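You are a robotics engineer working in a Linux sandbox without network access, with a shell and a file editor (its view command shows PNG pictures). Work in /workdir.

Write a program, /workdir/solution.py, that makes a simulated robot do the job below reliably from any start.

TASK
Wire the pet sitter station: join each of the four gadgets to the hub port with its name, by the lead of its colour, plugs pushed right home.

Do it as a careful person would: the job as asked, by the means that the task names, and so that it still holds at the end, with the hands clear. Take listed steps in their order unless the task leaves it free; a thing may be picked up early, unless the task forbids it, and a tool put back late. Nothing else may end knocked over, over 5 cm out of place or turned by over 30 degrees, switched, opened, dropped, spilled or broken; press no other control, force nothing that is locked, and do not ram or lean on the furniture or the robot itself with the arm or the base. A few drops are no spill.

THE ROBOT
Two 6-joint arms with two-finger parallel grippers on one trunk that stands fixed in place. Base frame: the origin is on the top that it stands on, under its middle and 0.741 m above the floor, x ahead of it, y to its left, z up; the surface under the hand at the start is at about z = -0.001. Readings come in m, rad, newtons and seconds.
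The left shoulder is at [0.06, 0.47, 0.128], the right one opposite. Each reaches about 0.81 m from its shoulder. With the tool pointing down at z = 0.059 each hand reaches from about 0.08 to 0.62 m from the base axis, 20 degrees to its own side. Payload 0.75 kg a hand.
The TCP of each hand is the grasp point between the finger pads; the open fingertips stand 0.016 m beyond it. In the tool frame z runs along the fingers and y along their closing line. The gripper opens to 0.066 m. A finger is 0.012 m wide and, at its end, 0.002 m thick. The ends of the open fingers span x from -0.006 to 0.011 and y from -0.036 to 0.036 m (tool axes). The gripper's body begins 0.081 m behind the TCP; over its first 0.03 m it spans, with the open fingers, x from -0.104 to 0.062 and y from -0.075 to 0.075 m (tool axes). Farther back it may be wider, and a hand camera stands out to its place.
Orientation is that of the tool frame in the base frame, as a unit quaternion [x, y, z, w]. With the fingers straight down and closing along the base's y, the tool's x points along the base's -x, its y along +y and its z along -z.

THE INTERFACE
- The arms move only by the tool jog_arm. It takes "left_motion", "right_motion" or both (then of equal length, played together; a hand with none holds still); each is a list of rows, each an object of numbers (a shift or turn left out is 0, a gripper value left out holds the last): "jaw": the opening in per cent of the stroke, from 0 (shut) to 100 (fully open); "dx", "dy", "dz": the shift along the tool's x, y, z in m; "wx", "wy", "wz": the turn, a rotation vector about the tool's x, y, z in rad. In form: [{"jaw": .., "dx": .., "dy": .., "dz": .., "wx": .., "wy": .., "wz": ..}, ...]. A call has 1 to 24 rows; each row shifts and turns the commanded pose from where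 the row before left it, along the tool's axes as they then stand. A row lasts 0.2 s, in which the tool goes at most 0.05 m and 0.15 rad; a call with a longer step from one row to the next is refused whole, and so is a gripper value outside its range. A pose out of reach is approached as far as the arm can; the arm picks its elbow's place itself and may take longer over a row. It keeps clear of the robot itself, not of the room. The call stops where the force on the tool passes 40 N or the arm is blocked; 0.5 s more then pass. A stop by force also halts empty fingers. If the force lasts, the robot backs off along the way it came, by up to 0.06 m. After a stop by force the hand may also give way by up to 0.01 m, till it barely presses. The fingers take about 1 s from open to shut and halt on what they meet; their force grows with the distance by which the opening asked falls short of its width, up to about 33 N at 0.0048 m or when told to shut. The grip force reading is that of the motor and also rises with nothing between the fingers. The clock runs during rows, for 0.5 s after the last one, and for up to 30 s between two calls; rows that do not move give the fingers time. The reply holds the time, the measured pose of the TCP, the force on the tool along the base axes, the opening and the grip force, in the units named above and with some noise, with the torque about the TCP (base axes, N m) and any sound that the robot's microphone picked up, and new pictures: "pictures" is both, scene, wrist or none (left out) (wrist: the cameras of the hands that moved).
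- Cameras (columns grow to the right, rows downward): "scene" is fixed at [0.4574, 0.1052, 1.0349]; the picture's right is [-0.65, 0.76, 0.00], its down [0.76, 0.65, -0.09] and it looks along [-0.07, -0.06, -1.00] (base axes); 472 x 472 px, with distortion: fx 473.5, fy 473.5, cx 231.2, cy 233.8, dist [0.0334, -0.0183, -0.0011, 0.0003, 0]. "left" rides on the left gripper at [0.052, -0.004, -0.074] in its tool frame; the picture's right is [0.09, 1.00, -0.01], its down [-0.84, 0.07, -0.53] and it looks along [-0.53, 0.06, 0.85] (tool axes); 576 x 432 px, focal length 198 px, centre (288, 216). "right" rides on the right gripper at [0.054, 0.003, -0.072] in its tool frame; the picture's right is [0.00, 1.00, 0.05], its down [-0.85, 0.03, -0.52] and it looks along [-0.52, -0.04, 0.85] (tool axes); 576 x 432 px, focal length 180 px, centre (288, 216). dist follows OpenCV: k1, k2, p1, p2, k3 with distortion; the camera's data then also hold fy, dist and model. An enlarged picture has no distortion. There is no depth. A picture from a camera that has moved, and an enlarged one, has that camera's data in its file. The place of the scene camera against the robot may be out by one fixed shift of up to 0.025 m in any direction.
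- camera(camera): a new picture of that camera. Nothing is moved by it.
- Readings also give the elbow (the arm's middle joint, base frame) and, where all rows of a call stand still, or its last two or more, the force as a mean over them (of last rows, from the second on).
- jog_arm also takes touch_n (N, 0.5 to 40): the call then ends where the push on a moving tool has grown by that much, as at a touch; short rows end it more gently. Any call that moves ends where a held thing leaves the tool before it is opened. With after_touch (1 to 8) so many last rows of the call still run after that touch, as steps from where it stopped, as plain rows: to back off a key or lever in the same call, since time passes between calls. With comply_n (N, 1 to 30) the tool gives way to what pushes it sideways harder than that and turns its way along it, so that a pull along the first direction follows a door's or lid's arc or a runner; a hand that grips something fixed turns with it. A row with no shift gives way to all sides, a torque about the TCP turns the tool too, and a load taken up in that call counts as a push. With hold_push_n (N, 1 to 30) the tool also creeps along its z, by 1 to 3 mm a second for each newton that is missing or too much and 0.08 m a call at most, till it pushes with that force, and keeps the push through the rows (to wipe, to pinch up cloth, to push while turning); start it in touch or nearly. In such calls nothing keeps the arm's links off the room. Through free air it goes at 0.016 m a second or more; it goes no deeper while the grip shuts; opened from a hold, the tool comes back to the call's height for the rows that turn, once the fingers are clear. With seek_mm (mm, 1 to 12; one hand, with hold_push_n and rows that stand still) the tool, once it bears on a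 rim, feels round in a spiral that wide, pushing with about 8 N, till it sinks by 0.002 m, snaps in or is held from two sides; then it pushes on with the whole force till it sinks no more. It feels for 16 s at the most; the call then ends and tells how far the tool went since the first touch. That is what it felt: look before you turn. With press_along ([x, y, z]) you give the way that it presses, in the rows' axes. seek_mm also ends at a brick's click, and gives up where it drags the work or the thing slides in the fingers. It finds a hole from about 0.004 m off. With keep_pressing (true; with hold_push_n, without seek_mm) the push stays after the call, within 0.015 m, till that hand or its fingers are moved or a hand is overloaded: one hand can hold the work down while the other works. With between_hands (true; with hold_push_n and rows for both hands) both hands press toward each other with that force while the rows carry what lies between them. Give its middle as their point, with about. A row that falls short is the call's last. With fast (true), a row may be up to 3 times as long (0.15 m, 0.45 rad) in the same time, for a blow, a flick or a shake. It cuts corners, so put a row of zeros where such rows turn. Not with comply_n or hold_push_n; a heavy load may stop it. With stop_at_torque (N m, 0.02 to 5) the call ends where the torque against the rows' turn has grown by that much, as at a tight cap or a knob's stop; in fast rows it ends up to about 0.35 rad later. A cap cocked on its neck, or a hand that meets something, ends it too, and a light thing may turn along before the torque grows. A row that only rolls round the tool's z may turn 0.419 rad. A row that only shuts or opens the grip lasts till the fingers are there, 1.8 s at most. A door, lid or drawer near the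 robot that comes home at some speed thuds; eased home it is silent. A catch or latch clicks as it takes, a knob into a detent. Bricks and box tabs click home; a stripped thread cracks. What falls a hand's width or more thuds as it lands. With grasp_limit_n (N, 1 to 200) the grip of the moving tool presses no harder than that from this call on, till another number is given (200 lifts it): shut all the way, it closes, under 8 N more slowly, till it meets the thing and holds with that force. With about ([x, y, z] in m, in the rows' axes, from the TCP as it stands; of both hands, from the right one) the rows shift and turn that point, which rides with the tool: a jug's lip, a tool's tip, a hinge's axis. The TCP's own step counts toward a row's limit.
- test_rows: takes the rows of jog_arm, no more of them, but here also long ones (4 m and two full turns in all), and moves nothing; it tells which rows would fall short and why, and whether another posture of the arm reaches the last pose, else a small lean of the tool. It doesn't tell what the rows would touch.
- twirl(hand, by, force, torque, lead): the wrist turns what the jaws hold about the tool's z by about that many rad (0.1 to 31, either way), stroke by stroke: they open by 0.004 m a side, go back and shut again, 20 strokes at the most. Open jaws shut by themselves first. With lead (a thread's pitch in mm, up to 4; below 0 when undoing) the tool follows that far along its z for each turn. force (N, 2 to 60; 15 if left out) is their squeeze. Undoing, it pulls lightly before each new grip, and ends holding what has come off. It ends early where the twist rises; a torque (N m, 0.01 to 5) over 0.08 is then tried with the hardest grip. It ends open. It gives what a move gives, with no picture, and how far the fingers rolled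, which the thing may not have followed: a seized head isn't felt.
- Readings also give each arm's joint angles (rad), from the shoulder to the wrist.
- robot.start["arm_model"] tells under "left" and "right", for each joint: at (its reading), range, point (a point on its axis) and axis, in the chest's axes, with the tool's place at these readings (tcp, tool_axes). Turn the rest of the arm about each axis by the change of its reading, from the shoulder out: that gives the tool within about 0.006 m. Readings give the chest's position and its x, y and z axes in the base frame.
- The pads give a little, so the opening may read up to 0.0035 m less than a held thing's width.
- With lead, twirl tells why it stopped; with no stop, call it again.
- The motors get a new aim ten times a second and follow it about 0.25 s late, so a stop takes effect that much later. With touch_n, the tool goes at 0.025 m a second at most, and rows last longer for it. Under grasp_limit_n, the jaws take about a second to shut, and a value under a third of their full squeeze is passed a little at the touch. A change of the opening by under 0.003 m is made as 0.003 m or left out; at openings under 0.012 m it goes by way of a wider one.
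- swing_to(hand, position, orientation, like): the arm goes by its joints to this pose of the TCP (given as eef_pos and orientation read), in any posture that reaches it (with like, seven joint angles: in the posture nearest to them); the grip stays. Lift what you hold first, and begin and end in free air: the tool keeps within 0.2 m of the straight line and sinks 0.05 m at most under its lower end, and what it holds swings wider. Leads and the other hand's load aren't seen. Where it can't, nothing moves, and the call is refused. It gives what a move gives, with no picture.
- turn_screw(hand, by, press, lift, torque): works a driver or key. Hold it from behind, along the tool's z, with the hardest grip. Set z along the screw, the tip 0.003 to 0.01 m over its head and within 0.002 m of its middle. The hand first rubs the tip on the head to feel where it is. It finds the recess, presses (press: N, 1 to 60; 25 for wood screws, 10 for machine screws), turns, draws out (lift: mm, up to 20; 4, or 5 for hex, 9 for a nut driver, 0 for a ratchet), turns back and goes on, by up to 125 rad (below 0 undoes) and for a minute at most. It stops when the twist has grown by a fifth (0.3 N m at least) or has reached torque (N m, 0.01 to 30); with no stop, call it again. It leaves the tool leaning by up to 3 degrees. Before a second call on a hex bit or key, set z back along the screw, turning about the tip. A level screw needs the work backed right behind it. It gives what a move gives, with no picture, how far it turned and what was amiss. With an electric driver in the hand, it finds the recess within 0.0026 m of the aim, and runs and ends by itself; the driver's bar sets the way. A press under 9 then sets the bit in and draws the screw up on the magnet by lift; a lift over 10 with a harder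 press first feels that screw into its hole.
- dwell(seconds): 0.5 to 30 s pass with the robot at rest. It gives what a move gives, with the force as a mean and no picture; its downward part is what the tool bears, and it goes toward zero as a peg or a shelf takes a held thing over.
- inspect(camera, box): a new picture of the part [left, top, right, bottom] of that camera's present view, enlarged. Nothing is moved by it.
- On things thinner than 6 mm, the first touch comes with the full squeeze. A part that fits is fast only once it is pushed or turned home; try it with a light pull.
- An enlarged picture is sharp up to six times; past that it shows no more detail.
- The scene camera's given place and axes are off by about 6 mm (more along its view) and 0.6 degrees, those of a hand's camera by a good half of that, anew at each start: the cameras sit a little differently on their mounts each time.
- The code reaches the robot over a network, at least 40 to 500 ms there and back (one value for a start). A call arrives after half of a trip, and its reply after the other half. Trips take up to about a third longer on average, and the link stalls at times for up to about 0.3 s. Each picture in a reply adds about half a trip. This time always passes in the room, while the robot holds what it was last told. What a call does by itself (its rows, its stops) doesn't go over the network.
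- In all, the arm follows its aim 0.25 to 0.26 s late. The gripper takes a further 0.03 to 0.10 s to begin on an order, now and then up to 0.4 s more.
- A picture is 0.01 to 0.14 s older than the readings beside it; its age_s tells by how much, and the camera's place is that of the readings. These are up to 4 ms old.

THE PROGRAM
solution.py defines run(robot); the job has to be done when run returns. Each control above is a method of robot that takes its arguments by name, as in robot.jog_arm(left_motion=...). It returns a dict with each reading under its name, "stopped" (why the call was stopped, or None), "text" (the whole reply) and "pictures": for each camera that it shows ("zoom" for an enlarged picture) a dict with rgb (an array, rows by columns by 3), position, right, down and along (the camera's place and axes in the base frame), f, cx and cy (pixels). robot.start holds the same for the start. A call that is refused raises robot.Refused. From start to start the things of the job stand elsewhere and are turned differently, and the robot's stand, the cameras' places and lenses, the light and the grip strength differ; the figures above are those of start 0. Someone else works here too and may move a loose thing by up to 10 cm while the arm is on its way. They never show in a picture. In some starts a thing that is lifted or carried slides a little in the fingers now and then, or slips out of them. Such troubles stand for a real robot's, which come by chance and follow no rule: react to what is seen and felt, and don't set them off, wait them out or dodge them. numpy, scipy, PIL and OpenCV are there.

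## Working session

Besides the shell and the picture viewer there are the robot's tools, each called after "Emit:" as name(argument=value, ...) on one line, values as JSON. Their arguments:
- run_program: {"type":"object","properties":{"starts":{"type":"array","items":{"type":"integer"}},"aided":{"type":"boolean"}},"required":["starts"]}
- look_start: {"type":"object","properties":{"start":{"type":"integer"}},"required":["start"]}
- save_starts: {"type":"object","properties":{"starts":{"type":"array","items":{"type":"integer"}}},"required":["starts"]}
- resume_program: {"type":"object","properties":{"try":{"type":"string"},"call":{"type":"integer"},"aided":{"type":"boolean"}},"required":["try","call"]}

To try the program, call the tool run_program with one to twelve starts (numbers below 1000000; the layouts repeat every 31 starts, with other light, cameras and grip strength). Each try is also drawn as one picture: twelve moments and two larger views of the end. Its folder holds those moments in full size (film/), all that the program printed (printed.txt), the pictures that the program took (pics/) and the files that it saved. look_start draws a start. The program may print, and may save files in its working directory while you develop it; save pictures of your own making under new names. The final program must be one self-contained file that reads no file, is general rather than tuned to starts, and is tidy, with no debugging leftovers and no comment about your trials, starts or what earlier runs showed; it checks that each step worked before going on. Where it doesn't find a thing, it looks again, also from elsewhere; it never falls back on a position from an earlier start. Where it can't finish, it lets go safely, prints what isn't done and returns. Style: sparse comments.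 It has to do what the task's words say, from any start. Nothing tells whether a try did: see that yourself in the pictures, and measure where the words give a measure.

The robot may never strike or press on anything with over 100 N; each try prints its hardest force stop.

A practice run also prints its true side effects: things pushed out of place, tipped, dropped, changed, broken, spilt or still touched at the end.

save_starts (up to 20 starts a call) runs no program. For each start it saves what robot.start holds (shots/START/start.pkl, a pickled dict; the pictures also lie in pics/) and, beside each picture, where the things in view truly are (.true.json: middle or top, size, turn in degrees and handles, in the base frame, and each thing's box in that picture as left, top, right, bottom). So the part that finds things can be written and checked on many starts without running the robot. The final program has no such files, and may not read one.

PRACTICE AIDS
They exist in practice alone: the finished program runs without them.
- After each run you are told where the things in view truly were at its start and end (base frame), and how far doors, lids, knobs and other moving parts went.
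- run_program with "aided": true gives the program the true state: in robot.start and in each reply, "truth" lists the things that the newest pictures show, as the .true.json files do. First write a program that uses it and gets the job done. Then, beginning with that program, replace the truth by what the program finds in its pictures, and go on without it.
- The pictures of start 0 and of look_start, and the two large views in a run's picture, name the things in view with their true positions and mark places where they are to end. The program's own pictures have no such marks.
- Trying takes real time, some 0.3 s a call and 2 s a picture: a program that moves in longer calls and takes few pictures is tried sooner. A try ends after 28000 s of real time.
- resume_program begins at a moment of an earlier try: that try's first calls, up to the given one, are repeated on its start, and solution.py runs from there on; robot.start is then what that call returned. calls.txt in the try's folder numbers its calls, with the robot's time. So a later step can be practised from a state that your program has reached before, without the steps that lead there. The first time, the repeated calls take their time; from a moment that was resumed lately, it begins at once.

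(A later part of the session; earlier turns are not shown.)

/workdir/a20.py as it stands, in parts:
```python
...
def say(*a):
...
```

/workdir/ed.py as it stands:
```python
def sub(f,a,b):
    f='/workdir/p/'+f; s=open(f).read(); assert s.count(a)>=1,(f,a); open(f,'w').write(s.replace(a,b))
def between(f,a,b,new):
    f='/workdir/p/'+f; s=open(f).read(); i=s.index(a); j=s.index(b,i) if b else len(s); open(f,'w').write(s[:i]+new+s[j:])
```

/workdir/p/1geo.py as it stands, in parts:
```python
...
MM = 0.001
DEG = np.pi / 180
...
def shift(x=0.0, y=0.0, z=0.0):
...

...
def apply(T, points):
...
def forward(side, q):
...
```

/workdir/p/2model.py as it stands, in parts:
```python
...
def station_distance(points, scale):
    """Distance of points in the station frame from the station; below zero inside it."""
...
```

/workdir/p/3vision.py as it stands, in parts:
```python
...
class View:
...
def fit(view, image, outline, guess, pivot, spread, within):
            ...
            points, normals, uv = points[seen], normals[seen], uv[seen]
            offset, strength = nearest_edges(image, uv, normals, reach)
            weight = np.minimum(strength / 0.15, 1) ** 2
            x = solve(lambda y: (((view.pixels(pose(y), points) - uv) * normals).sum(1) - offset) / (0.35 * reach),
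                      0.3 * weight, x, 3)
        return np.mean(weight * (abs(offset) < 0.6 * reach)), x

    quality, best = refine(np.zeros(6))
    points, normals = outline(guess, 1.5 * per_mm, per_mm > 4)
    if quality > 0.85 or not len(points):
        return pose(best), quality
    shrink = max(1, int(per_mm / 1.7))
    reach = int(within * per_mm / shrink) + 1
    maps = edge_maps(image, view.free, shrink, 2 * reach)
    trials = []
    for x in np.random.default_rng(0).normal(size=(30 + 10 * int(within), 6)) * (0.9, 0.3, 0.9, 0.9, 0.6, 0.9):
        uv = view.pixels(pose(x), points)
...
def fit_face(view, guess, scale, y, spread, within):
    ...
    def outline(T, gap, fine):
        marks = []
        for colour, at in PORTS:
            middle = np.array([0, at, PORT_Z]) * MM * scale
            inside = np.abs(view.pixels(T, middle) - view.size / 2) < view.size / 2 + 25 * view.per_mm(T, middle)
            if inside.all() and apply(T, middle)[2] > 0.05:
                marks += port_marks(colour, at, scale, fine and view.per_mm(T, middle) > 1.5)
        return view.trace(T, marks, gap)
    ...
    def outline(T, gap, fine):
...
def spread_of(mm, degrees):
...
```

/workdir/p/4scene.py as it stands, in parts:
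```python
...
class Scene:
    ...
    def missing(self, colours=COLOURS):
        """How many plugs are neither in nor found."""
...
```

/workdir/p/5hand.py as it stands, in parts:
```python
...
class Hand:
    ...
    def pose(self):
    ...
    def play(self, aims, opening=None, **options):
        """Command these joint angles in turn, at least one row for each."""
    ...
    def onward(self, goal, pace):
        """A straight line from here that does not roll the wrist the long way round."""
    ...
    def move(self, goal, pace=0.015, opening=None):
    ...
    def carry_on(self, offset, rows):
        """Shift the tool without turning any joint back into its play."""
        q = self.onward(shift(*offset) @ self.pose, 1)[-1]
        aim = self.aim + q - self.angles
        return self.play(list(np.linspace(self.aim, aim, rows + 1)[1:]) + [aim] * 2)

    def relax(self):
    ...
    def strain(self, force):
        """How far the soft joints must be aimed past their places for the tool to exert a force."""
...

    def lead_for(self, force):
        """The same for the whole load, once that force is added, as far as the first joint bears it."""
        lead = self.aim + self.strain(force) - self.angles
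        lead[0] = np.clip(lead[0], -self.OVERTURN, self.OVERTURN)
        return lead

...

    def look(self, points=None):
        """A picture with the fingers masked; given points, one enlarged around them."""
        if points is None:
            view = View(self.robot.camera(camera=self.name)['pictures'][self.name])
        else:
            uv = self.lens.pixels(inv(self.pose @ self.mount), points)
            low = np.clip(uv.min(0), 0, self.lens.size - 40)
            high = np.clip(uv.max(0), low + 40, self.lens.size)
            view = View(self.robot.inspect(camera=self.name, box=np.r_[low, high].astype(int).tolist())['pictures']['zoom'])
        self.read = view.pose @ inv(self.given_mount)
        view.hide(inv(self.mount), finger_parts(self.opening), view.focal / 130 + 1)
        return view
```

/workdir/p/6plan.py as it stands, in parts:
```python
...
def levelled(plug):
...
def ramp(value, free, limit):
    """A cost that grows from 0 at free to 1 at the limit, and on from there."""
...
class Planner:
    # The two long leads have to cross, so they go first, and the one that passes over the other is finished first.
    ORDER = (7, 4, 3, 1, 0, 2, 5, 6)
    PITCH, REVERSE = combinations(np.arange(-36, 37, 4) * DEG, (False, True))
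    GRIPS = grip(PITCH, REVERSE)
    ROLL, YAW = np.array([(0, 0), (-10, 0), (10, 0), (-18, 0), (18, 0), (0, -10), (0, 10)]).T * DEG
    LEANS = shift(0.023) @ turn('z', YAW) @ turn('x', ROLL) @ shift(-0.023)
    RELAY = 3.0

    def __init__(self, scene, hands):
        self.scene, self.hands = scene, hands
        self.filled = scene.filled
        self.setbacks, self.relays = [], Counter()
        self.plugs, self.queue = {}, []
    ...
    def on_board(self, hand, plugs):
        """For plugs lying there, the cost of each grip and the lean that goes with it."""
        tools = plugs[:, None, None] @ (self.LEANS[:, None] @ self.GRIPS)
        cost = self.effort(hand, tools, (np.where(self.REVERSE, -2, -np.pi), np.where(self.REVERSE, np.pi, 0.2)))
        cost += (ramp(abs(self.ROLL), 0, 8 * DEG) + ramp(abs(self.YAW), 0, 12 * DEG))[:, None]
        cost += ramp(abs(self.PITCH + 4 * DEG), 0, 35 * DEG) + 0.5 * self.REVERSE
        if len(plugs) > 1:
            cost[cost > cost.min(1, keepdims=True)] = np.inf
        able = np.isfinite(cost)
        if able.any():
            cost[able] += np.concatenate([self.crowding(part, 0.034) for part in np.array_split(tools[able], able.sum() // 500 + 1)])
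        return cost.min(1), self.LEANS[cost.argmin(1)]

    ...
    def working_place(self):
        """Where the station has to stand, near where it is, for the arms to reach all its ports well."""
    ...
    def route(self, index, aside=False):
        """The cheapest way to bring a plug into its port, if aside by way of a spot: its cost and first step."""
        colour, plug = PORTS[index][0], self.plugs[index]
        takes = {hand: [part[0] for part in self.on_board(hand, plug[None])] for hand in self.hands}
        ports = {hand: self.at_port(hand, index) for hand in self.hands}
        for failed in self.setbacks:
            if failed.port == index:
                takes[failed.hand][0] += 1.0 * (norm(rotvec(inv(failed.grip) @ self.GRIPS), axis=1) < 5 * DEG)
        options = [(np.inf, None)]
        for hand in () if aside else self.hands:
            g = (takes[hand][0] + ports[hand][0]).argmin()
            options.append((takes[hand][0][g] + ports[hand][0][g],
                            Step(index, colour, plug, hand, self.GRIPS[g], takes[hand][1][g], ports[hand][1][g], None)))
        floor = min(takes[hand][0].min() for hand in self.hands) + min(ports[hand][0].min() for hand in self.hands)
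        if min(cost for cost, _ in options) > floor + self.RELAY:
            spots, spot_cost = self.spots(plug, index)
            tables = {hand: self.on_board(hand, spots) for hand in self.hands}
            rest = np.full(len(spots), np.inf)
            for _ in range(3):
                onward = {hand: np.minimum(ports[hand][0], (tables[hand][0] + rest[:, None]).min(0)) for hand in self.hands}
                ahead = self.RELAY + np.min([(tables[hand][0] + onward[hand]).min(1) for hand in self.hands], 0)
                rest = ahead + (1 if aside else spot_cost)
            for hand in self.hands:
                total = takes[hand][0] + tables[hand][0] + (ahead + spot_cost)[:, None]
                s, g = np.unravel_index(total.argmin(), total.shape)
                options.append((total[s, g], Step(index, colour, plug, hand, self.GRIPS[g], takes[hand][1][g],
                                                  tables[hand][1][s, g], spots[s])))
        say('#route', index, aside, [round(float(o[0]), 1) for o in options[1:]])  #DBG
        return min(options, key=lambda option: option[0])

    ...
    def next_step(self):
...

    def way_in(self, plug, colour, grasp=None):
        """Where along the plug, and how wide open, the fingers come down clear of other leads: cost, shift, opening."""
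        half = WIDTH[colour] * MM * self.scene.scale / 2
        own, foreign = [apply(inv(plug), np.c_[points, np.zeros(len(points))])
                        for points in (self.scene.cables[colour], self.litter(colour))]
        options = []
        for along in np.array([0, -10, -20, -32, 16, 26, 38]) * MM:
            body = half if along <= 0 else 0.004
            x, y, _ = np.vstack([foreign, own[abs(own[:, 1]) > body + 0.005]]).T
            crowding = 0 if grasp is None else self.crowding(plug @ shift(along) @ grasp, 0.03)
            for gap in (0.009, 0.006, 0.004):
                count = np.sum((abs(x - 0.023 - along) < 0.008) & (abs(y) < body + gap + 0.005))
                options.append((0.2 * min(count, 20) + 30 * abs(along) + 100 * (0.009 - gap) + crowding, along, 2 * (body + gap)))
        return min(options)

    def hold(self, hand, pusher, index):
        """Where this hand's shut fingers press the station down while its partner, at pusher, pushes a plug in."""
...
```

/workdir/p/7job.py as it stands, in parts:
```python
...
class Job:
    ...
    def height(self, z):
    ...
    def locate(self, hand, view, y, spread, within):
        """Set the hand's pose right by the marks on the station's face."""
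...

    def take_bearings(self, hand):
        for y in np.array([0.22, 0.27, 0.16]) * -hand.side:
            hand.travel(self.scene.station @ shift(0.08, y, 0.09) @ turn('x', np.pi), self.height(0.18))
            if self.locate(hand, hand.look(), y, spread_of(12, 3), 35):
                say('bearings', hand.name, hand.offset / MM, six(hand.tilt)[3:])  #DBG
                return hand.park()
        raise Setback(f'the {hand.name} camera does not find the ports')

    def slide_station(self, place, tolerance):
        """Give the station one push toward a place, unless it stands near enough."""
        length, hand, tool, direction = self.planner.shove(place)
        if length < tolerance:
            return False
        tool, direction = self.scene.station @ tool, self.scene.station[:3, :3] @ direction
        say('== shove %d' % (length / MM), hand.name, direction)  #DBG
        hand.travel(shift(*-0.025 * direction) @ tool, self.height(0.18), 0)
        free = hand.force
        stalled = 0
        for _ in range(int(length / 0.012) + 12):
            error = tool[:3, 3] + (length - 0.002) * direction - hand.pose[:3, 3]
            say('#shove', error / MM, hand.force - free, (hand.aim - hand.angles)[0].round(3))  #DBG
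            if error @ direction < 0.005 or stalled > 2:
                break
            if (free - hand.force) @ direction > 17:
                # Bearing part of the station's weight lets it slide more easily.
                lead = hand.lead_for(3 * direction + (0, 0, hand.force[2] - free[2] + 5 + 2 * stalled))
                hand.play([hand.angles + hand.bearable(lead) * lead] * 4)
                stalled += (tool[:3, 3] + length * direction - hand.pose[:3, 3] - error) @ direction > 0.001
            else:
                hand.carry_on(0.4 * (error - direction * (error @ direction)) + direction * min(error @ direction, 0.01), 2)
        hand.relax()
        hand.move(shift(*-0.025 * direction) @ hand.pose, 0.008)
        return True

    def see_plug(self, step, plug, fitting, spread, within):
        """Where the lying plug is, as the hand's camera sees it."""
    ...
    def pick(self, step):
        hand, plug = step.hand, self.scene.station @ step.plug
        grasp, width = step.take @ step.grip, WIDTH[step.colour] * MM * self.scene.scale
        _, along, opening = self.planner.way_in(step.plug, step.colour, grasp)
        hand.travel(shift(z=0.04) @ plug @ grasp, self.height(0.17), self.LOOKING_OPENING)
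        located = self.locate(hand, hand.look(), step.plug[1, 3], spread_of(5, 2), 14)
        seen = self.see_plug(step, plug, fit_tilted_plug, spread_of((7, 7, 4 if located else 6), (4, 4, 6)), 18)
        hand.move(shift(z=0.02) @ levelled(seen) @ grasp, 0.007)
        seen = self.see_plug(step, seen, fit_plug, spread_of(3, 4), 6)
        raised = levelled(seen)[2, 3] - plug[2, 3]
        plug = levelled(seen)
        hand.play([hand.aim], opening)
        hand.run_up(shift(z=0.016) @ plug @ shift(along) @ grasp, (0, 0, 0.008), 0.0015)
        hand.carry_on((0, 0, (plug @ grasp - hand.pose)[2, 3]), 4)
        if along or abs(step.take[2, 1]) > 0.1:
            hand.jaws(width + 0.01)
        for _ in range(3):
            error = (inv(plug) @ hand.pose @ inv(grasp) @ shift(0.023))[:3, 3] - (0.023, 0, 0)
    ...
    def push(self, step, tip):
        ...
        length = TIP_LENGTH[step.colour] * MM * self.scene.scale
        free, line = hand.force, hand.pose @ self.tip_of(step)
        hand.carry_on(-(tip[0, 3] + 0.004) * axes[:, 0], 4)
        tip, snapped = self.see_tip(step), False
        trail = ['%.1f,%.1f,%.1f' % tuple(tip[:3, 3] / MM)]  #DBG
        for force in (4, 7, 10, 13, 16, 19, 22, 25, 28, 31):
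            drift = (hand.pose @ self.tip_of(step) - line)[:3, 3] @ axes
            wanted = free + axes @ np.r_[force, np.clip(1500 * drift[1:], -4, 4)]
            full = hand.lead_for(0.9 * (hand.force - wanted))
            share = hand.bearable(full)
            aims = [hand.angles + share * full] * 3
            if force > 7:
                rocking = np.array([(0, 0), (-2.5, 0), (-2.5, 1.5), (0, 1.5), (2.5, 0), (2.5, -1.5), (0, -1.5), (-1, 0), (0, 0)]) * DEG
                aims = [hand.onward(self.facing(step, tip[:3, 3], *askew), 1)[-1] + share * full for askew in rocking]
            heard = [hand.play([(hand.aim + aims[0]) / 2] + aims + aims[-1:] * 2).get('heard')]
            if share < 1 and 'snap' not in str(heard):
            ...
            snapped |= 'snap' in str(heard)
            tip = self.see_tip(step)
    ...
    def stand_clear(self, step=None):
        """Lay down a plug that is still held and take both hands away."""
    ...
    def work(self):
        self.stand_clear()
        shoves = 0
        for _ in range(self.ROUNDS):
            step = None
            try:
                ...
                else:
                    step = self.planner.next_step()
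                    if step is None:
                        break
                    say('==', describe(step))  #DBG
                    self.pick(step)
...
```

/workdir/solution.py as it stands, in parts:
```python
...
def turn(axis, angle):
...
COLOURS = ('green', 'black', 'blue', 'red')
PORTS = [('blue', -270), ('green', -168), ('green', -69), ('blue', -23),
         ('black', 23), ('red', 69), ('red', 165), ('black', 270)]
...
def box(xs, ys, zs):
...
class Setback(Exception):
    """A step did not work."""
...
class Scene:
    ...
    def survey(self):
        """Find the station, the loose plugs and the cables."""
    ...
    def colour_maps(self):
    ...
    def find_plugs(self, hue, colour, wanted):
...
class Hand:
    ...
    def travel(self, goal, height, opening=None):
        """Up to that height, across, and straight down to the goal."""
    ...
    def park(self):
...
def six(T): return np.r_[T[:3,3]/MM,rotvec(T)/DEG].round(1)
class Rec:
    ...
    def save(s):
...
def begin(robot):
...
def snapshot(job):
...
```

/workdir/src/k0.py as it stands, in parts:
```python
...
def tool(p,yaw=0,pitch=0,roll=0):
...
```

```bash
cd /workdir && cat > e.py <<'E'
from ed import *
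between('5hand.py',"    def lead_for(self, force):","    def look(",'''    def lead_to(self, aim):
        """How far an aim lies ahead of the joints, within the first joint's strength, and the share of it that may last."""
        lead = aim - self.angles
        lead[0] = np.clip(lead[0], -self.OVERTURN, self.OVERTURN)
        overshoot = norm(forward(self.side, self.angles + lead)[:3, 3] - self.read[:3, 3])
        return lead, self.OVERSHOOT / max(overshoot, self.OVERSHOOT)

''')
between('5hand.py',"        q = self.onward(shift(*offset) @ self.pose, 1)[-1]","        return self.play(list(",'''        lead, share = self.lead_to(self.aim + self.onward(shift(*offset) @ self.pose, 1)[-1] - self.angles)
        aim = self.angles + share * lead
''')
between('7job.py',"            full = hand.lead_for(","            aims = [hand.angles + share",'''            full, share = hand.lead_to(hand.aim + hand.strain(0.9 * (hand.force - wanted)))
''')
between('7job.py',"        stalled = 0\n","        hand.relax()\n        hand.move(shift(*-0.025",'''        for _ in range(int(length / 0.01) + 14):
            error, load = tool[:3, 3] + (length - 0.002) * direction - hand.pose[:3, 3], free - hand.force
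            say('#shove', error / MM, load, (hand.aim - hand.angles)[0].round(3))  #DBG
            if error @ direction < 0.005:
                break
            offset = 0.4 * (error - direction * (error @ direction)) + direction * min(error @ direction, 0.01)
            if load @ direction > 14 and error[2] > -0.01:
                # Bearing part of the station's weight lets it slide more easily.
                offset[2] = 0.0007 * (8 - load[2])
            hand.carry_on(offset, 2)
''')
# planner
sub('6plan.py',"(0, -10), (0, 10)]).T * DEG","(0, -10), (0, 10), (0, -20), (0, 20), (0, -30)]).T * DEG")
sub('6plan.py',"    ROLL, YAW = np.array([(0, 0), (-10, 0), (10, 0), (-18, 0), (18, 0), (0, -10), (0, 10), (0, -20), (0, 20), (0, -30)]).T * DEG",
"    ROLL, YAW = np.array([(roll, 0) for roll in (0, -10, 10, -18, 18)] + [(0, yaw) for yaw in (-30, -20, -10, 10, 20, 30)]).T * DEG")
sub('6plan.py',"        if len(plugs) > 1:\n",'''        cameras = apply(tools[:, 0], [hand.mount[:3, 3]])[:, :, 0] + (0, 0, 0.04)
        sight = station_distance(np.linspace(cameras, plugs[:, None, :3, 3], 8)[:6], self.scene.scale).min(0)
        cost += 4 * np.minimum(ramp(sight, 0.008, -0.004), 1)[:, None]
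        if len(plugs) > 1:
''')
sub('6plan.py',"        if min(cost for cost, _ in options) > floor + self.RELAY:\n",'''        reluctance = 2 * max(self.relays[index] - 1, 0)
        if min(cost for cost, _ in options) > floor + self.RELAY + reluctance:
''')
sub('6plan.py',"total = takes[hand][0] + tables[hand][0] + (ahead + spot_cost)[:, None]","total = takes[hand][0] + tables[hand][0] + (ahead + spot_cost)[:, None] + reluctance")
E
python3 e.py; cat a20.py
```

```text
# offline plan rehearsal: a20.py [layouts]
exec(open("u2.py").read())
def say(*a):
    if a[0]=="#places" and a[1][0]>99: print(a[1])
class H:
    def __init__(s,n): s.name=n; s.side=SIDE[n]
    def reading_for(s,T):
        R=turn('y',1.5*DEG)@T; R[...,:3,3]=T[...,:3,3]+(0.005,0,0); return R
def desc(st):
    g=np.argmin(abs(Planner.GRIPS-st.grip).sum((1,2))); f=lambda T:''.join('%s%d'%(c,v) for c,v in zip('xz',six(T)[[3,5]]) if abs(v)>0.5)
    return '%d%s%s%d%s/%s'%(st.port,st.hand.name[0].upper(),'r' if Planner.REVERSE[g] else '',round(Planner.PITCH[g]/DEG),f(st.take),f(st.leave))+('' if st.spot is None else '>(%d,%d,%d)'%tuple(six(st.spot)[[0,1,5]]))
for i in map(int,sys.argv[1:]) if sys.argv[1:] else range(31):
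    S,s,t=truth(i+31); sc=Scene.__new__(Scene); sc.station=S; sc.scale=s; sc.filled=set(); pl=Planner(sc,[H('left'),H('right')]); t0=time.time()
    sc.station=pl.working_place(); out=['shift%d'%six(inv(S)@sc.station)[1]]; S=sc.station
    sc.loose={c:[inv(S)@shift(*x['centre'][:2],S[2,3]+0.007*s)@turn('z',(x['yaw']-90)*DEG)@shift(-(42-TIP_LENGTH[c])/2000*s) for x in t if x['name']==c+' plug'] for c in COLOURS}
    mid={c:np.mean([p[1,3] for p in sc.loose[c]]) for c in COLOURS}
    curves={c:np.zeros((0,2)) for c in COLOURS}
    for n in range(26):
        sc.cables={c:np.vstack([curves[c]]+[apply(p,box(np.arange(0,.031,.005),(-.007,0,.007),(0,)))[:,:2] for p in sc.loose[c]]+[way(apply(p,(0.042,0,0))[:2],(0.22,mid[c])) for p in sc.loose[c] if len(sc.loose[c])==2]) for c in COLOURS}
        st=pl.next_step()
        if st is None: break
        out.append(desc(st)); L=sc.loose[st.colour]=[p for p in sc.loose[st.colour] if p is not st.plug]
        if st.spot is not None: L.append(st.spot)
        else:
            curves[st.colour]=pl.course(st.port)[8:]; sc.filled.add(st.port)
            if L:
                span=L[0][1,3]-sc.port(st.port)[1,3]
                if abs(span)>0.3: L[0]=shift(0.122,sc.port(st.port)[1,3]+0.34*np.sign(span),0.007)@turn('z',-80*DEG*np.sign(span))
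    print(i,'%.0fs'%(time.time()-t0),len(sc.filled),n,' '.join(out),flush=True)
```

```bash
cd /workdir && cat > e.py <<'E'
from ed import *
sub('6plan.py',"for yaw in (-30, -20, -10, 10, 20, 30)]","for yaw in (-10, 10, -20, 20, -30, 30)]")
sub('6plan.py','''        tools = plugs[:, None, None] @ (self.LEANS[:, None] @ self.GRIPS)
''','''        leans = slice(None if len(plugs) == 1 else 7)
        tools = plugs[:, None, None] @ (self.LEANS[leans, None] @ self.GRIPS)
''')
sub('6plan.py',"ramp(abs(self.YAW), 0, 12 * DEG))[:, None]","ramp(abs(self.YAW), 0, 12 * DEG))[leans, None]")
sub('6plan.py',"def way_in(self, plug, colour, grasp=None):","def way_in(self, plug, colour, grasp):")
sub('6plan.py',"crowding = 0 if grasp is None else self.crowding","crowding = self.crowding")
sub('6plan.py','''                options.append((0.2 * min(count, 20) + 30 * abs(along) + 100 * (0.009 - gap) + crowding, along, 2 * (body + gap)))
        return min(options)''','''                options.append((0.2 * min(count, 20) + 30 * abs(along) + 100 * (0.009 - gap) + crowding, along, 2 * (body + gap)))
        _, along, across = min(options)
        askew = np.arcsin(abs(grasp[0, 1]))
        return along, across / np.cos(askew) + 0.008 * np.tan(askew)''')
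sub('6plan.py',"come down clear of other leads: cost, shift, opening.","come down clear of other leads.")
sub('7job.py',"_, along, opening = self.planner","along, opening = self.planner")
sub('3vision.py',"if inside.all() and apply(T, middle)[2] > 0.05:","if inside.all() and apply(T, middle)[2] > 0.05 and inv(T)[0, 3] > 0.035:")
between('7job.py',"        seen = self.see_plug(step, plug, fit_tilted_plug","        raised = ",'''        spread = spread_of((7, 7, 4 if located else 6), (4, 4, 6))
        seen = self.see_plug(step, plug, fit_tilted_plug, spread, 18)
        hand.move(shift(z=0.02) @ levelled(seen) @ grasp, 0.007)
        try:
            seen = self.see_plug(step, seen, fit_plug, spread_of(3, 4), 6)
        except Setback:
            seen = self.see_plug(step, plug, fit_tilted_plug, spread, 18)
''')
between('7job.py',"    def take_bearings(","    def slide_station(",'''    def take_bearings(self, hand):
        station = self.scene.station
        for y in np.array([0.22, 0.27, 0.16]) * -hand.side:
            hand.travel(station @ shift(0.08, y, 0.08) @ turn('x', np.pi), self.height(0.18), hand.STROKE)
            if self.locate(hand, hand.look(apply(station, box((0,), (y - 0.1, y + 0.1), (-0.04, 0.11)))), y, spread_of(12, 3), 35):
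                say('bearings', hand.name, hand.offset / MM, six(hand.tilt)[3:])  #DBG
                return hand.park()
        raise Setback(f'the {hand.name} camera does not find the ports')

    def search(self):
        """Look with the hands' cameras for plugs that the scene camera does not show."""
        for hand in self.hands:
            for y in np.array([0.07, 0.25]) * -hand.side:
                if self.scene.missing():
                    hand.travel(self.scene.station @ shift(0.02, y, 0.16) @ turn('x', np.pi), self.height(0.18), hand.STROKE)
                    view = hand.look()
                    view.pose = hand.pose @ hand.mount
                    for colour, hue in self.scene.colour_maps([view]).items():
                        self.scene.find_plugs([view], hue, colour)
                    snapshot(self); say('searched', hand.name, self.scene.missing())  #DBG
            hand.park()

''')
sub('7job.py','''                    step = self.planner.next_step()
                    if step is None:
                        break
''','''                    self.search()
                    step = self.planner.next_step()
                    if step is None:
                        idle += 1
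                        if len(self.filled) == len(PORTS) or idle > 2:
                            break
                        continue
''')
sub('7job.py',"        shoves = 0\n","        shoves = idle = 0\n")
sub('3vision.py',"outline(guess, 1.5 * per_mm, per_mm > 4)","outline(guess, 1.5 * per_mm, per_mm > 2)")
E
python3 e.py; cat > x4.py <<'E'

def run(robot):
    robot = begin(robot); job = Job(robot); robot.hands = job.hands
    try:
        job.stand_clear(); sc=job.scene; sc.survey(); snapshot(job); station=sc.station
        for hand in job.hands:
            for y in np.array([0.22, 0.27, 0.16]) * -hand.side:
                hand.offset,hand.tilt=np.zeros(3),np.eye(4)
                hand.travel(station @ shift(0.08, y, 0.08) @ turn('x', np.pi), job.height(0.18), hand.STROKE)
                ok=job.locate(hand, hand.look(apply(station, box((0,), (y - 0.1, y + 0.1), (-0.04, 0.11)))), y, spread_of(12, 3), 35)
                say('bearings', hand.name, ok, y, hand.offset / MM, six(hand.tilt)[3:])
            hand.park()
        was=dict(sc.loose)
        for c in COLOURS: sc.loose[c]=[]
        job.search()
        say('found',[round(min([norm((a-b)[:3,3]) for b in was[c]])/MM) for c in COLOURS for a in sc.loose[c]])
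        if station[0,3]>0.44:
            sc.survey(); place=job.planner.working_place()
            for _ in range(6):
                if not job.slide_station(place,0.012): break
                job.stand_clear(); sc.survey(); snapshot(job)
    except Setback as e: say('!!',e)
    finally: robot.save()
E
./mk; cat x4.py >> solution.py; sed -i 's/s.side=SIDE\[n\]/s.side=SIDE[n]; s.mount=shift(0.052,0,-0.074)/' a20.py; python3 a20.py 19 17 29 23 27 8 9 15
```

```text
built
19 14s 8 14 shift90 3L8/>(42,-22,20) 7Rr24z20/x-10>(110,-175,80) 7L-36x-18/x15 4L-24x-10/x-20 3L0/ 1R-12z-20/x30 0Lr32z-10/x-10>(90,-140,-20) 0Rr16x18/>(55,-320,20) 0R-4z-10/ 2Rr0/>(55,-344,0) 2R8/x30 5L-8/ 6Lr-8z-10/>(42,149,0) 6L-8/
17 11s 8 13 shift15 3Lr4/>(70,48,40) 0Lr28/>(90,-92,-40) 5L-4/>(70,105,40) 7L12x-10/>(42,-3,40) 7L-8/x10 3L8/>(42,-23,0) 4L-24x-10/x-20 3L4/ 1R-16/x20 0R-8x18/ 2R-12z-10/x30 5L-8/ 6L-12z20/
29 8s 8 12 shift-45 0Rr32z10/>(130,-140,20) 7R12/>(30,22,20) 7L-4x-18/ 3Lr16z-10/x-18>(30,-10,0) 4Rr4x-10/>(42,-48,20) 4R-4/x20 3R4/ 1R-16/ 0R-4z-10/ 2R-4z-10/ 5L4/x-4 6L-4/
23 20s 8 15 shift-75 3Lr16/x-10>(90,133,40) 7Lr36/>(70,324,-60) 7Lr-4/>(70,355,20) 7L-8/ 0R12x18/>(55,-67,0) 4Rr4/>(42,-20,20) 4R-4/x5 3Rr36z10/>(130,-34,20) 3R8/ 1R-16/ 0R-8/x0 2R-4z-10/ 5L16z10/x-2 6Lr0/>(42,338,0) 6L0/x0
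27 13s 8 15 shift90 3Lr-4/>(55,-33,40) 5L-4/>(70,88,20) 7Rr36/>(90,-172,80) 7L-36z10/x5 4L-28/x-10 3L-4/ 1Rr16/>(42,-356,-20) 1R-12/x30 0Lr28/x-10>(110,-85,20) 0Rr36z10/>(70,-325,0) 0R-4/ 2Rr8/>(55,-332,0) 2R12/x15 5L-4/ 6L-8/
8 16s 8 17 shift90 0Lr0/>(42,-80,40) 3L4/>(55,-22,20) 5L-4/>(55,80,20) 6Lr-4/>(55,174,40) 7L8x-10/>(55,41,0) 7L-8/x10 4L-12/ 3L-8/ 1Rr4/>(42,-356,0) 1R-8/x30 0L-36/x-10>(90,-248,80) 0Rr20/>(42,-344,0) 0R-4/x0 2Rr28/>(90,-224,80) 2L-36z10/x-30 5L-8/ 6L-8/
9 16s 8 14 shift90 5L-4/>(70,128,20) 7L-8/x10 4L-8/ 3L-8/ 1Rr32/>(55,-380,0) 1R-4/x30 0L-8/>(90,-116,60) 0L-36/z10>(90,-272,80) 0Rr24/>(55,-344,0) 0R0/ 2Rr20/>(70,-236,60) 2L-36z10/x-15 5L-8/ 6L-8z10/
15 13s 8 13 shift45 3L0/>(70,25,20) 7Rr28/>(110,-137,80) 7L-36x-10/x15 0L8/x-10>(42,-68,-20) 3L4/>(42,-23,20) 4L-28z10/x-20 3L0/x0 1Rr-4/>(70,-236,-40) 1R-20/x20 0R-12x18/ 2R-12/x30 5L-8/ 6L-8z10/
```

Emit:
run_program(starts=[19,41,40,31,10,50,56,16], aided=true)

```text
start 19: the program ran to its end; ended at 246 s after 145 calls; force stops 0; side effects: none; picture: runs/020_start19/film.png
truly, at the start (base frame, m): green lead middle [0.65, -0.223, 0.004]; green plug middle [0.588, -0.318, 0.008], turned 149.0 degrees; green plug middle [0.528, -0.232, 0.008], turned 120.0 degrees; black lead middle [0.615, -0.061, 0.004]; black plug middle [0.523, -0.118, 0.008], turned 57.0 degrees; black plug middle [0.515, -0.022, 0.008], turned 124.0 degrees; blue lead middle [0.689, 0.159, 0.003]; blue plug middle [0.586, 0.075, 0.008], turned 100.0 degrees; blue plug middle [0.578, 0.22, 0.008], turned 87.0 degrees; red lead middle [0.584, 0.355, 0.004]; red plug middle [0.508, 0.268, 0.008], turned 105.0 degrees; red plug middle [0.453, 0.426, 0.008], turned 74.0 degrees; pet sitter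 station middle [0.43, 0.026, 0.059], turned 94.0 degrees; wiring board middle [0.55, 0.034, -0.004], turned 94.0 degrees
truly, at the end (base frame, m): green lead middle [0.651, -0.223, 0.004]; green plug middle [0.587, -0.318, 0.008], turned 146.0 degrees; green plug middle [0.528, -0.23, 0.008], turned 119.0 degrees; black lead middle [0.615, -0.06, 0.004]; black plug middle [0.523, -0.117, 0.008], turned 59.0 degrees; black plug middle [0.514, -0.021, 0.008], turned 122.0 degrees; blue lead middle [0.689, 0.16, 0.003]; blue plug middle [0.585, 0.076, 0.008], turned 101.0 degrees; blue plug middle [0.577, 0.221, 0.008], turned 89.0 degrees; red lead middle [0.584, 0.357, 0.004]; red plug middle [0.508, 0.27, 0.008], turned 102.0 degrees; red plug middle [0.453, 0.431, 0.008], turned 76.0 degrees

start 41: the program ran to its end; ended at 104 s after 40 calls; force stops 0; side effects: none; picture: runs/020_start41/film.png
truly, at the start (base frame, m): green lead middle [0.542, -0.204, 0.011]; green plug middle [0.467, -0.296, 0.015], turned 94.0 degrees; green plug middle [0.423, -0.197, 0.015], turned 121.0 degrees; black lead middle [0.508, -0.005, 0.011]; black plug middle [0.386, -0.051, 0.015], turned 95.0 degrees; black plug middle [0.421, 0.072, 0.015], turned 77.0 degrees; blue lead middle [0.532, 0.205, 0.011]; blue plug middle [0.438, 0.129, 0.015], turned 132.0 degrees; blue plug middle [0.421, 0.244, 0.015], turned 87.0 degrees; red lead middle [0.53, 0.378, 0.011]; red plug middle [0.409, 0.276, 0.015], turned 124.0 degrees; red plug middle [0.452, 0.455, 0.015], turned 97.0 degrees; pet sitter station middle [0.281, 0.068, 0.066], turned 91.0 degrees; wiring board middle [0.401, 0.07, 0.004], turned 91.0 degrees
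truly, at the end (base frame, m): green lead middle [0.542, -0.204, 0.011]; green plug middle [0.467, -0.296, 0.015], turned 94.0 degrees; green plug middle [0.423, -0.197, 0.015], turned 121.0 degrees; black lead middle [0.508, -0.005, 0.011]; black plug middle [0.386, -0.051, 0.015], turned 95.0 degrees; black plug middle [0.421, 0.072, 0.015], turned 77.0 degrees; blue lead middle [0.532, 0.205, 0.011]; blue plug middle [0.438, 0.129, 0.015], turned 132.0 degrees; blue plug middle [0.421, 0.244, 0.015], turned 87.0 degrees; red lead middle [0.53, 0.378, 0.011]; red plug middle [0.409, 0.276, 0.015], turned 124.0 degrees; red plug middle [0.452, 0.455, 0.015], turned 97.0 degrees; tea towel middle [0.659, -0.694, 0.141], its own corners [[0.827, -0.805, 0.139], [0.826, -0.8, 0.141], [0.819, -0.802, 0.142], [0.814, -0.801, 0.144]], 27% lying open

start 40: the program ran to its end; ended at 404 s after 225 calls; force stops 0; side effects: none; picture: runs/020_start40/film.png
truly, at the start (base frame, m): green lead middle [0.676, -0.176, 0.004]; green plug middle [0.551, -0.227, 0.008], turned 75.0 degrees; green plug middle [0.592, -0.103, 0.008], turned 86.0 degrees; black lead middle [0.607, 0.026, 0.004]; black plug middle [0.522, -0.023, 0.008], turned 56.0 degrees; black plug middle [0.499, 0.128, 0.008], turned 80.0 degrees; blue lead middle [0.549, 0.259, 0.004]; blue plug middle [0.488, 0.148, 0.008], turned 104.0 degrees; blue plug middle [0.444, 0.269, 0.008], turned 163.0 degrees; red lead middle [0.567, 0.463, 0.003]; red plug middle [0.475, 0.364, 0.008], turned 161.0 degrees; red plug middle [0.488, 0.503, 0.008], turned 109.0 degrees; pet sitter station middle [0.384, 0.096, 0.06], turned 100.0 degrees; wiring board middle [0.502, 0.118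, -0.004], turned 100.0 degrees
truly, at the end (base frame, m): green lead middle [0.675, -0.174, 0.004]; green plug middle [0.549, -0.223, 0.008], turned 78.0 degrees; green plug middle [0.591, -0.099, 0.008], turned 85.0 degrees; black lead middle [0.607, 0.028, 0.004]; black plug middle [0.519, -0.02, 0.008], turned 62.0 degrees; black plug middle [0.499, 0.131, 0.008], turned 75.0 degrees; blue lead middle [0.55, 0.262, 0.004]; blue plug middle [0.487, 0.152, 0.008], turned 108.0 degrees; blue plug middle [0.441, 0.27, 0.008], turned 157.0 degrees; red lead middle [0.567, 0.464, 0.003]; red plug middle [0.472, 0.365, 0.008], turned 158.0 degrees; red plug middle [0.487, 0.506, 0.008], turned 104.0 degrees

start 31: the program ran to its end; ended at 99 s after 38 calls; force stops 0; side effects: none; picture: runs/020_start31/film.png
truly, at the start (base frame, m): green lead middle [0.493, -0.222, 0.012]; green plug middle [0.383, -0.309, 0.016], turned 95.0 degrees; green plug middle [0.405, -0.196, 0.016], turned 130.0 degrees; black lead middle [0.519, -0.008, 0.012]; black plug middle [0.452, -0.112, 0.016], turned 95.0 degrees; black plug middle [0.393, 0.048, 0.016], turned 120.0 degrees; blue lead middle [0.519, 0.151, 0.012]; blue plug middle [0.423, 0.09, 0.016], turned 89.0 degrees; blue plug middle [0.397, 0.217, 0.016], turned 78.0 degrees; red lead middle [0.498, 0.35, 0.012]; red plug middle [0.396, 0.262, 0.016], turned 104.0 degrees; red plug middle [0.39, 0.398, 0.016], turned 96.0 degrees; pet sitter station middle [0.31, 0.06, 0.067], turned 89.0 degrees; wiring board middle [0.43, 0.058, 0.004], turned 89.0 degrees
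truly, at the end (base frame, m): green lead middle [0.493, -0.222, 0.012]; green plug middle [0.383, -0.309, 0.016], turned 95.0 degrees; green plug middle [0.405, -0.196, 0.016], turned 130.0 degrees; black lead middle [0.519, -0.008, 0.012]; black plug middle [0.452, -0.112, 0.016], turned 95.0 degrees; black plug middle [0.393, 0.048, 0.016], turned 120.0 degrees; blue lead middle [0.519, 0.151, 0.012]; blue plug middle [0.423, 0.09, 0.016], turned 89.0 degrees; blue plug middle [0.397, 0.217, 0.016], turned 78.0 degrees; red lead middle [0.498, 0.35, 0.012]; red plug middle [0.396, 0.262, 0.016], turned 104.0 degrees; red plug middle [0.39, 0.398, 0.016], turned 96.0 degrees; tea towel middle [0.614, -0.729, 0.141], its own corners [[0.777, -0.849, 0.139], [0.775, -0.844, 0.141], [0.769, -0.845, 0.142], [0.764, -0.845, 0.144]], 27% lying open

start 10: the program ran to its end; ended at 100 s after 40 calls; force stops 0; side effects: none; picture: runs/020_start10/film.png
truly, at the start (base frame, m): green lead middle [0.542, -0.204, 0.011]; green plug middle [0.467, -0.296, 0.015], turned 94.0 degrees; green plug middle [0.423, -0.197, 0.015], turned 121.0 degrees; black lead middle [0.508, -0.005, 0.011]; black plug middle [0.386, -0.051, 0.015], turned 95.0 degrees; black plug middle [0.421, 0.072, 0.015], turned 77.0 degrees; blue lead middle [0.532, 0.205, 0.011]; blue plug middle [0.438, 0.129, 0.015], turned 132.0 degrees; blue plug middle [0.421, 0.244, 0.015], turned 87.0 degrees; red lead middle [0.53, 0.378, 0.011]; red plug middle [0.409, 0.276, 0.015], turned 124.0 degrees; red plug middle [0.452, 0.455, 0.015], turned 97.0 degrees; pet sitter station middle [0.281, 0.068, 0.066], turned 91.0 degrees; wiring board middle [0.401, 0.07, 0.004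], turned 91.0 degrees
truly, at the end (base frame, m): green lead middle [0.542, -0.204, 0.011]; green plug middle [0.467, -0.296, 0.015], turned 94.0 degrees; green plug middle [0.423, -0.197, 0.015], turned 121.0 degrees; black lead middle [0.508, -0.005, 0.011]; black plug middle [0.386, -0.051, 0.015], turned 95.0 degrees; black plug middle [0.421, 0.072, 0.015], turned 77.0 degrees; blue lead middle [0.532, 0.205, 0.011]; blue plug middle [0.438, 0.129, 0.015], turned 132.0 degrees; blue plug middle [0.421, 0.244, 0.015], turned 87.0 degrees; red lead middle [0.53, 0.378, 0.011]; red plug middle [0.409, 0.276, 0.015], turned 124.0 degrees; red plug middle [0.452, 0.455, 0.015], turned 97.0 degrees; tea towel middle [0.659, -0.694, 0.141], its own corners [[0.827, -0.805, 0.139], [0.826, -0.8, 0.141], [0.819, -0.802, 0.142], [0.814, -0.801, 0.144]], 27% lying open

start 50: the program ran to its end; ended at 249 s after 143 calls; force stops 0; side effects: none; picture: runs/020_start50/film.png
truly, at the start (base frame, m): green lead middle [0.65, -0.223, 0.004]; green plug middle [0.588, -0.318, 0.008], turned 149.0 degrees; green plug middle [0.528, -0.232, 0.008], turned 120.0 degrees; black lead middle [0.615, -0.061, 0.004]; black plug middle [0.523, -0.118, 0.008], turned 57.0 degrees; black plug middle [0.515, -0.022, 0.008], turned 124.0 degrees; blue lead middle [0.689, 0.159, 0.003]; blue plug middle [0.586, 0.075, 0.008], turned 100.0 degrees; blue plug middle [0.578, 0.22, 0.008], turned 87.0 degrees; red lead middle [0.584, 0.355, 0.004]; red plug middle [0.508, 0.268, 0.008], turned 105.0 degrees; red plug middle [0.453, 0.426, 0.008], turned 74.0 degrees; pet sitter station middle [0.43, 0.026, 0.059], turned 94.0 degrees; wiring board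 middle [0.55, 0.034, -0.004], turned 94.0 degrees
truly, at the end (base frame, m): green lead middle [0.651, -0.223, 0.004]; green plug middle [0.587, -0.318, 0.008], turned 146.0 degrees; green plug middle [0.528, -0.23, 0.008], turned 119.0 degrees; black lead middle [0.615, -0.06, 0.004]; black plug middle [0.523, -0.117, 0.008], turned 59.0 degrees; black plug middle [0.515, -0.021, 0.008], turned 122.0 degrees; blue lead middle [0.689, 0.16, 0.003]; blue plug middle [0.585, 0.076, 0.008], turned 101.0 degrees; blue plug middle [0.577, 0.221, 0.008], turned 89.0 degrees; red lead middle [0.584, 0.356, 0.004]; red plug middle [0.508, 0.27, 0.008], turned 102.0 degrees; red plug middle [0.453, 0.428, 0.008], turned 77.0 degrees

start 56: the program ran to its end; ended at 103 s after 40 calls; force stops 0; side effects: none; picture: runs/020_start56/film.png
truly, at the start (base frame, m): green lead middle [0.451, -0.278, 0.006]; green plug middle [0.353, -0.372, 0.01], turned 114.0 degrees; green plug middle [0.341, -0.232, 0.01], turned 78.0 degrees; black lead middle [0.442, -0.049, 0.006]; black plug middle [0.364, -0.154, 0.01], turned 135.0 degrees; black plug middle [0.343, -0.055, 0.01], turned 139.0 degrees; blue lead middle [0.458, 0.119, 0.006]; blue plug middle [0.352, 0.017, 0.01], turned 132.0 degrees; blue plug middle [0.372, 0.14, 0.01], turned 122.0 degrees; red lead middle [0.442, 0.286, 0.006]; red plug middle [0.317, 0.224, 0.01], turned 105.0 degrees; red plug middle [0.362, 0.378, 0.01], turned 64.0 degrees; pet sitter station middle [0.216, 0.023, 0.059], turned 89.0 degrees; wiring board middle [0.336, 0.021, -0.001], turned 89.0 degrees
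truly, at the end (base frame, m): green lead middle [0.451, -0.278, 0.006]; green plug middle [0.353, -0.372, 0.01], turned 114.0 degrees; green plug middle [0.341, -0.232, 0.01], turned 78.0 degrees; black lead middle [0.442, -0.049, 0.006]; black plug middle [0.364, -0.154, 0.01], turned 135.0 degrees; black plug middle [0.343, -0.055, 0.01], turned 139.0 degrees; blue lead middle [0.458, 0.119, 0.006]; blue plug middle [0.352, 0.017, 0.01], turned 132.0 degrees; blue plug middle [0.372, 0.14, 0.01], turned 122.0 degrees; red lead middle [0.442, 0.286, 0.006]; red plug middle [0.317, 0.224, 0.01], turned 105.0 degrees; red plug middle [0.362, 0.378, 0.01], turned 64.0 degrees; tea towel middle [0.605, -0.744, 0.136], its own corners [[0.774, -0.854, 0.134], [0.773, -0.85, 0.136], [0.766, -0.851, 0.137], [0.761, -0.851, 0.139]], 27% lying open

start 16: the program ran to its end; ended at 105 s after 40 calls; force stops 0; side effects: none; picture: runs/020_start16/film.png
truly, at the start (base frame, m): green lead middle [0.347, -0.325, 0.006]; green plug middle [0.224, -0.318, 0.01], turned 21.0 degrees; green plug middle [0.331, -0.197, 0.01], turned 23.0 degrees; black lead middle [0.431, -0.075, 0.006]; black plug middle [0.307, -0.082, 0.01], turned 67.0 degrees; black plug middle [0.356, 0.01, 0.01], turned 81.0 degrees; blue lead middle [0.455, 0.145, 0.006]; blue plug middle [0.334, 0.08, 0.01], turned 77.0 degrees; blue plug middle [0.38, 0.227, 0.01], turned 117.0 degrees; red lead middle [0.451, 0.36, 0.006]; red plug middle [0.337, 0.26, 0.01], turned 112.0 degrees; red plug middle [0.363, 0.447, 0.01], turned 103.0 degrees; pet sitter station middle [0.191, 0.057, 0.061], turned 84.0 degrees; wiring board middle [0.311, 0.045, -0.002], turned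 84.0 degrees
truly, at the end (base frame, m): green lead middle [0.347, -0.325, 0.006]; green plug middle [0.224, -0.318, 0.01], turned 21.0 degrees; green plug middle [0.331, -0.197, 0.01], turned 23.0 degrees; black lead middle [0.431, -0.075, 0.006]; black plug middle [0.307, -0.082, 0.01], turned 67.0 degrees; black plug middle [0.356, 0.01, 0.01], turned 81.0 degrees; blue lead middle [0.455, 0.145, 0.006]; blue plug middle [0.334, 0.08, 0.01], turned 77.0 degrees; blue plug middle [0.38, 0.227, 0.01], turned 117.0 degrees; red lead middle [0.451, 0.36, 0.006]; red plug middle [0.337, 0.26, 0.01], turned 112.0 degrees; red plug middle [0.363, 0.447, 0.01], turned 103.0 degrees; tea towel middle [0.494, -0.747, 0.135], its own corners [[0.648, -0.877, 0.133], [0.647, -0.872, 0.135], [0.64, -0.873, 0.136], [0.636, -0.872, 0.138]], 27% lying open; ironing board middle [0.594, -0.755, -0.308], turned 174.0 degrees
```

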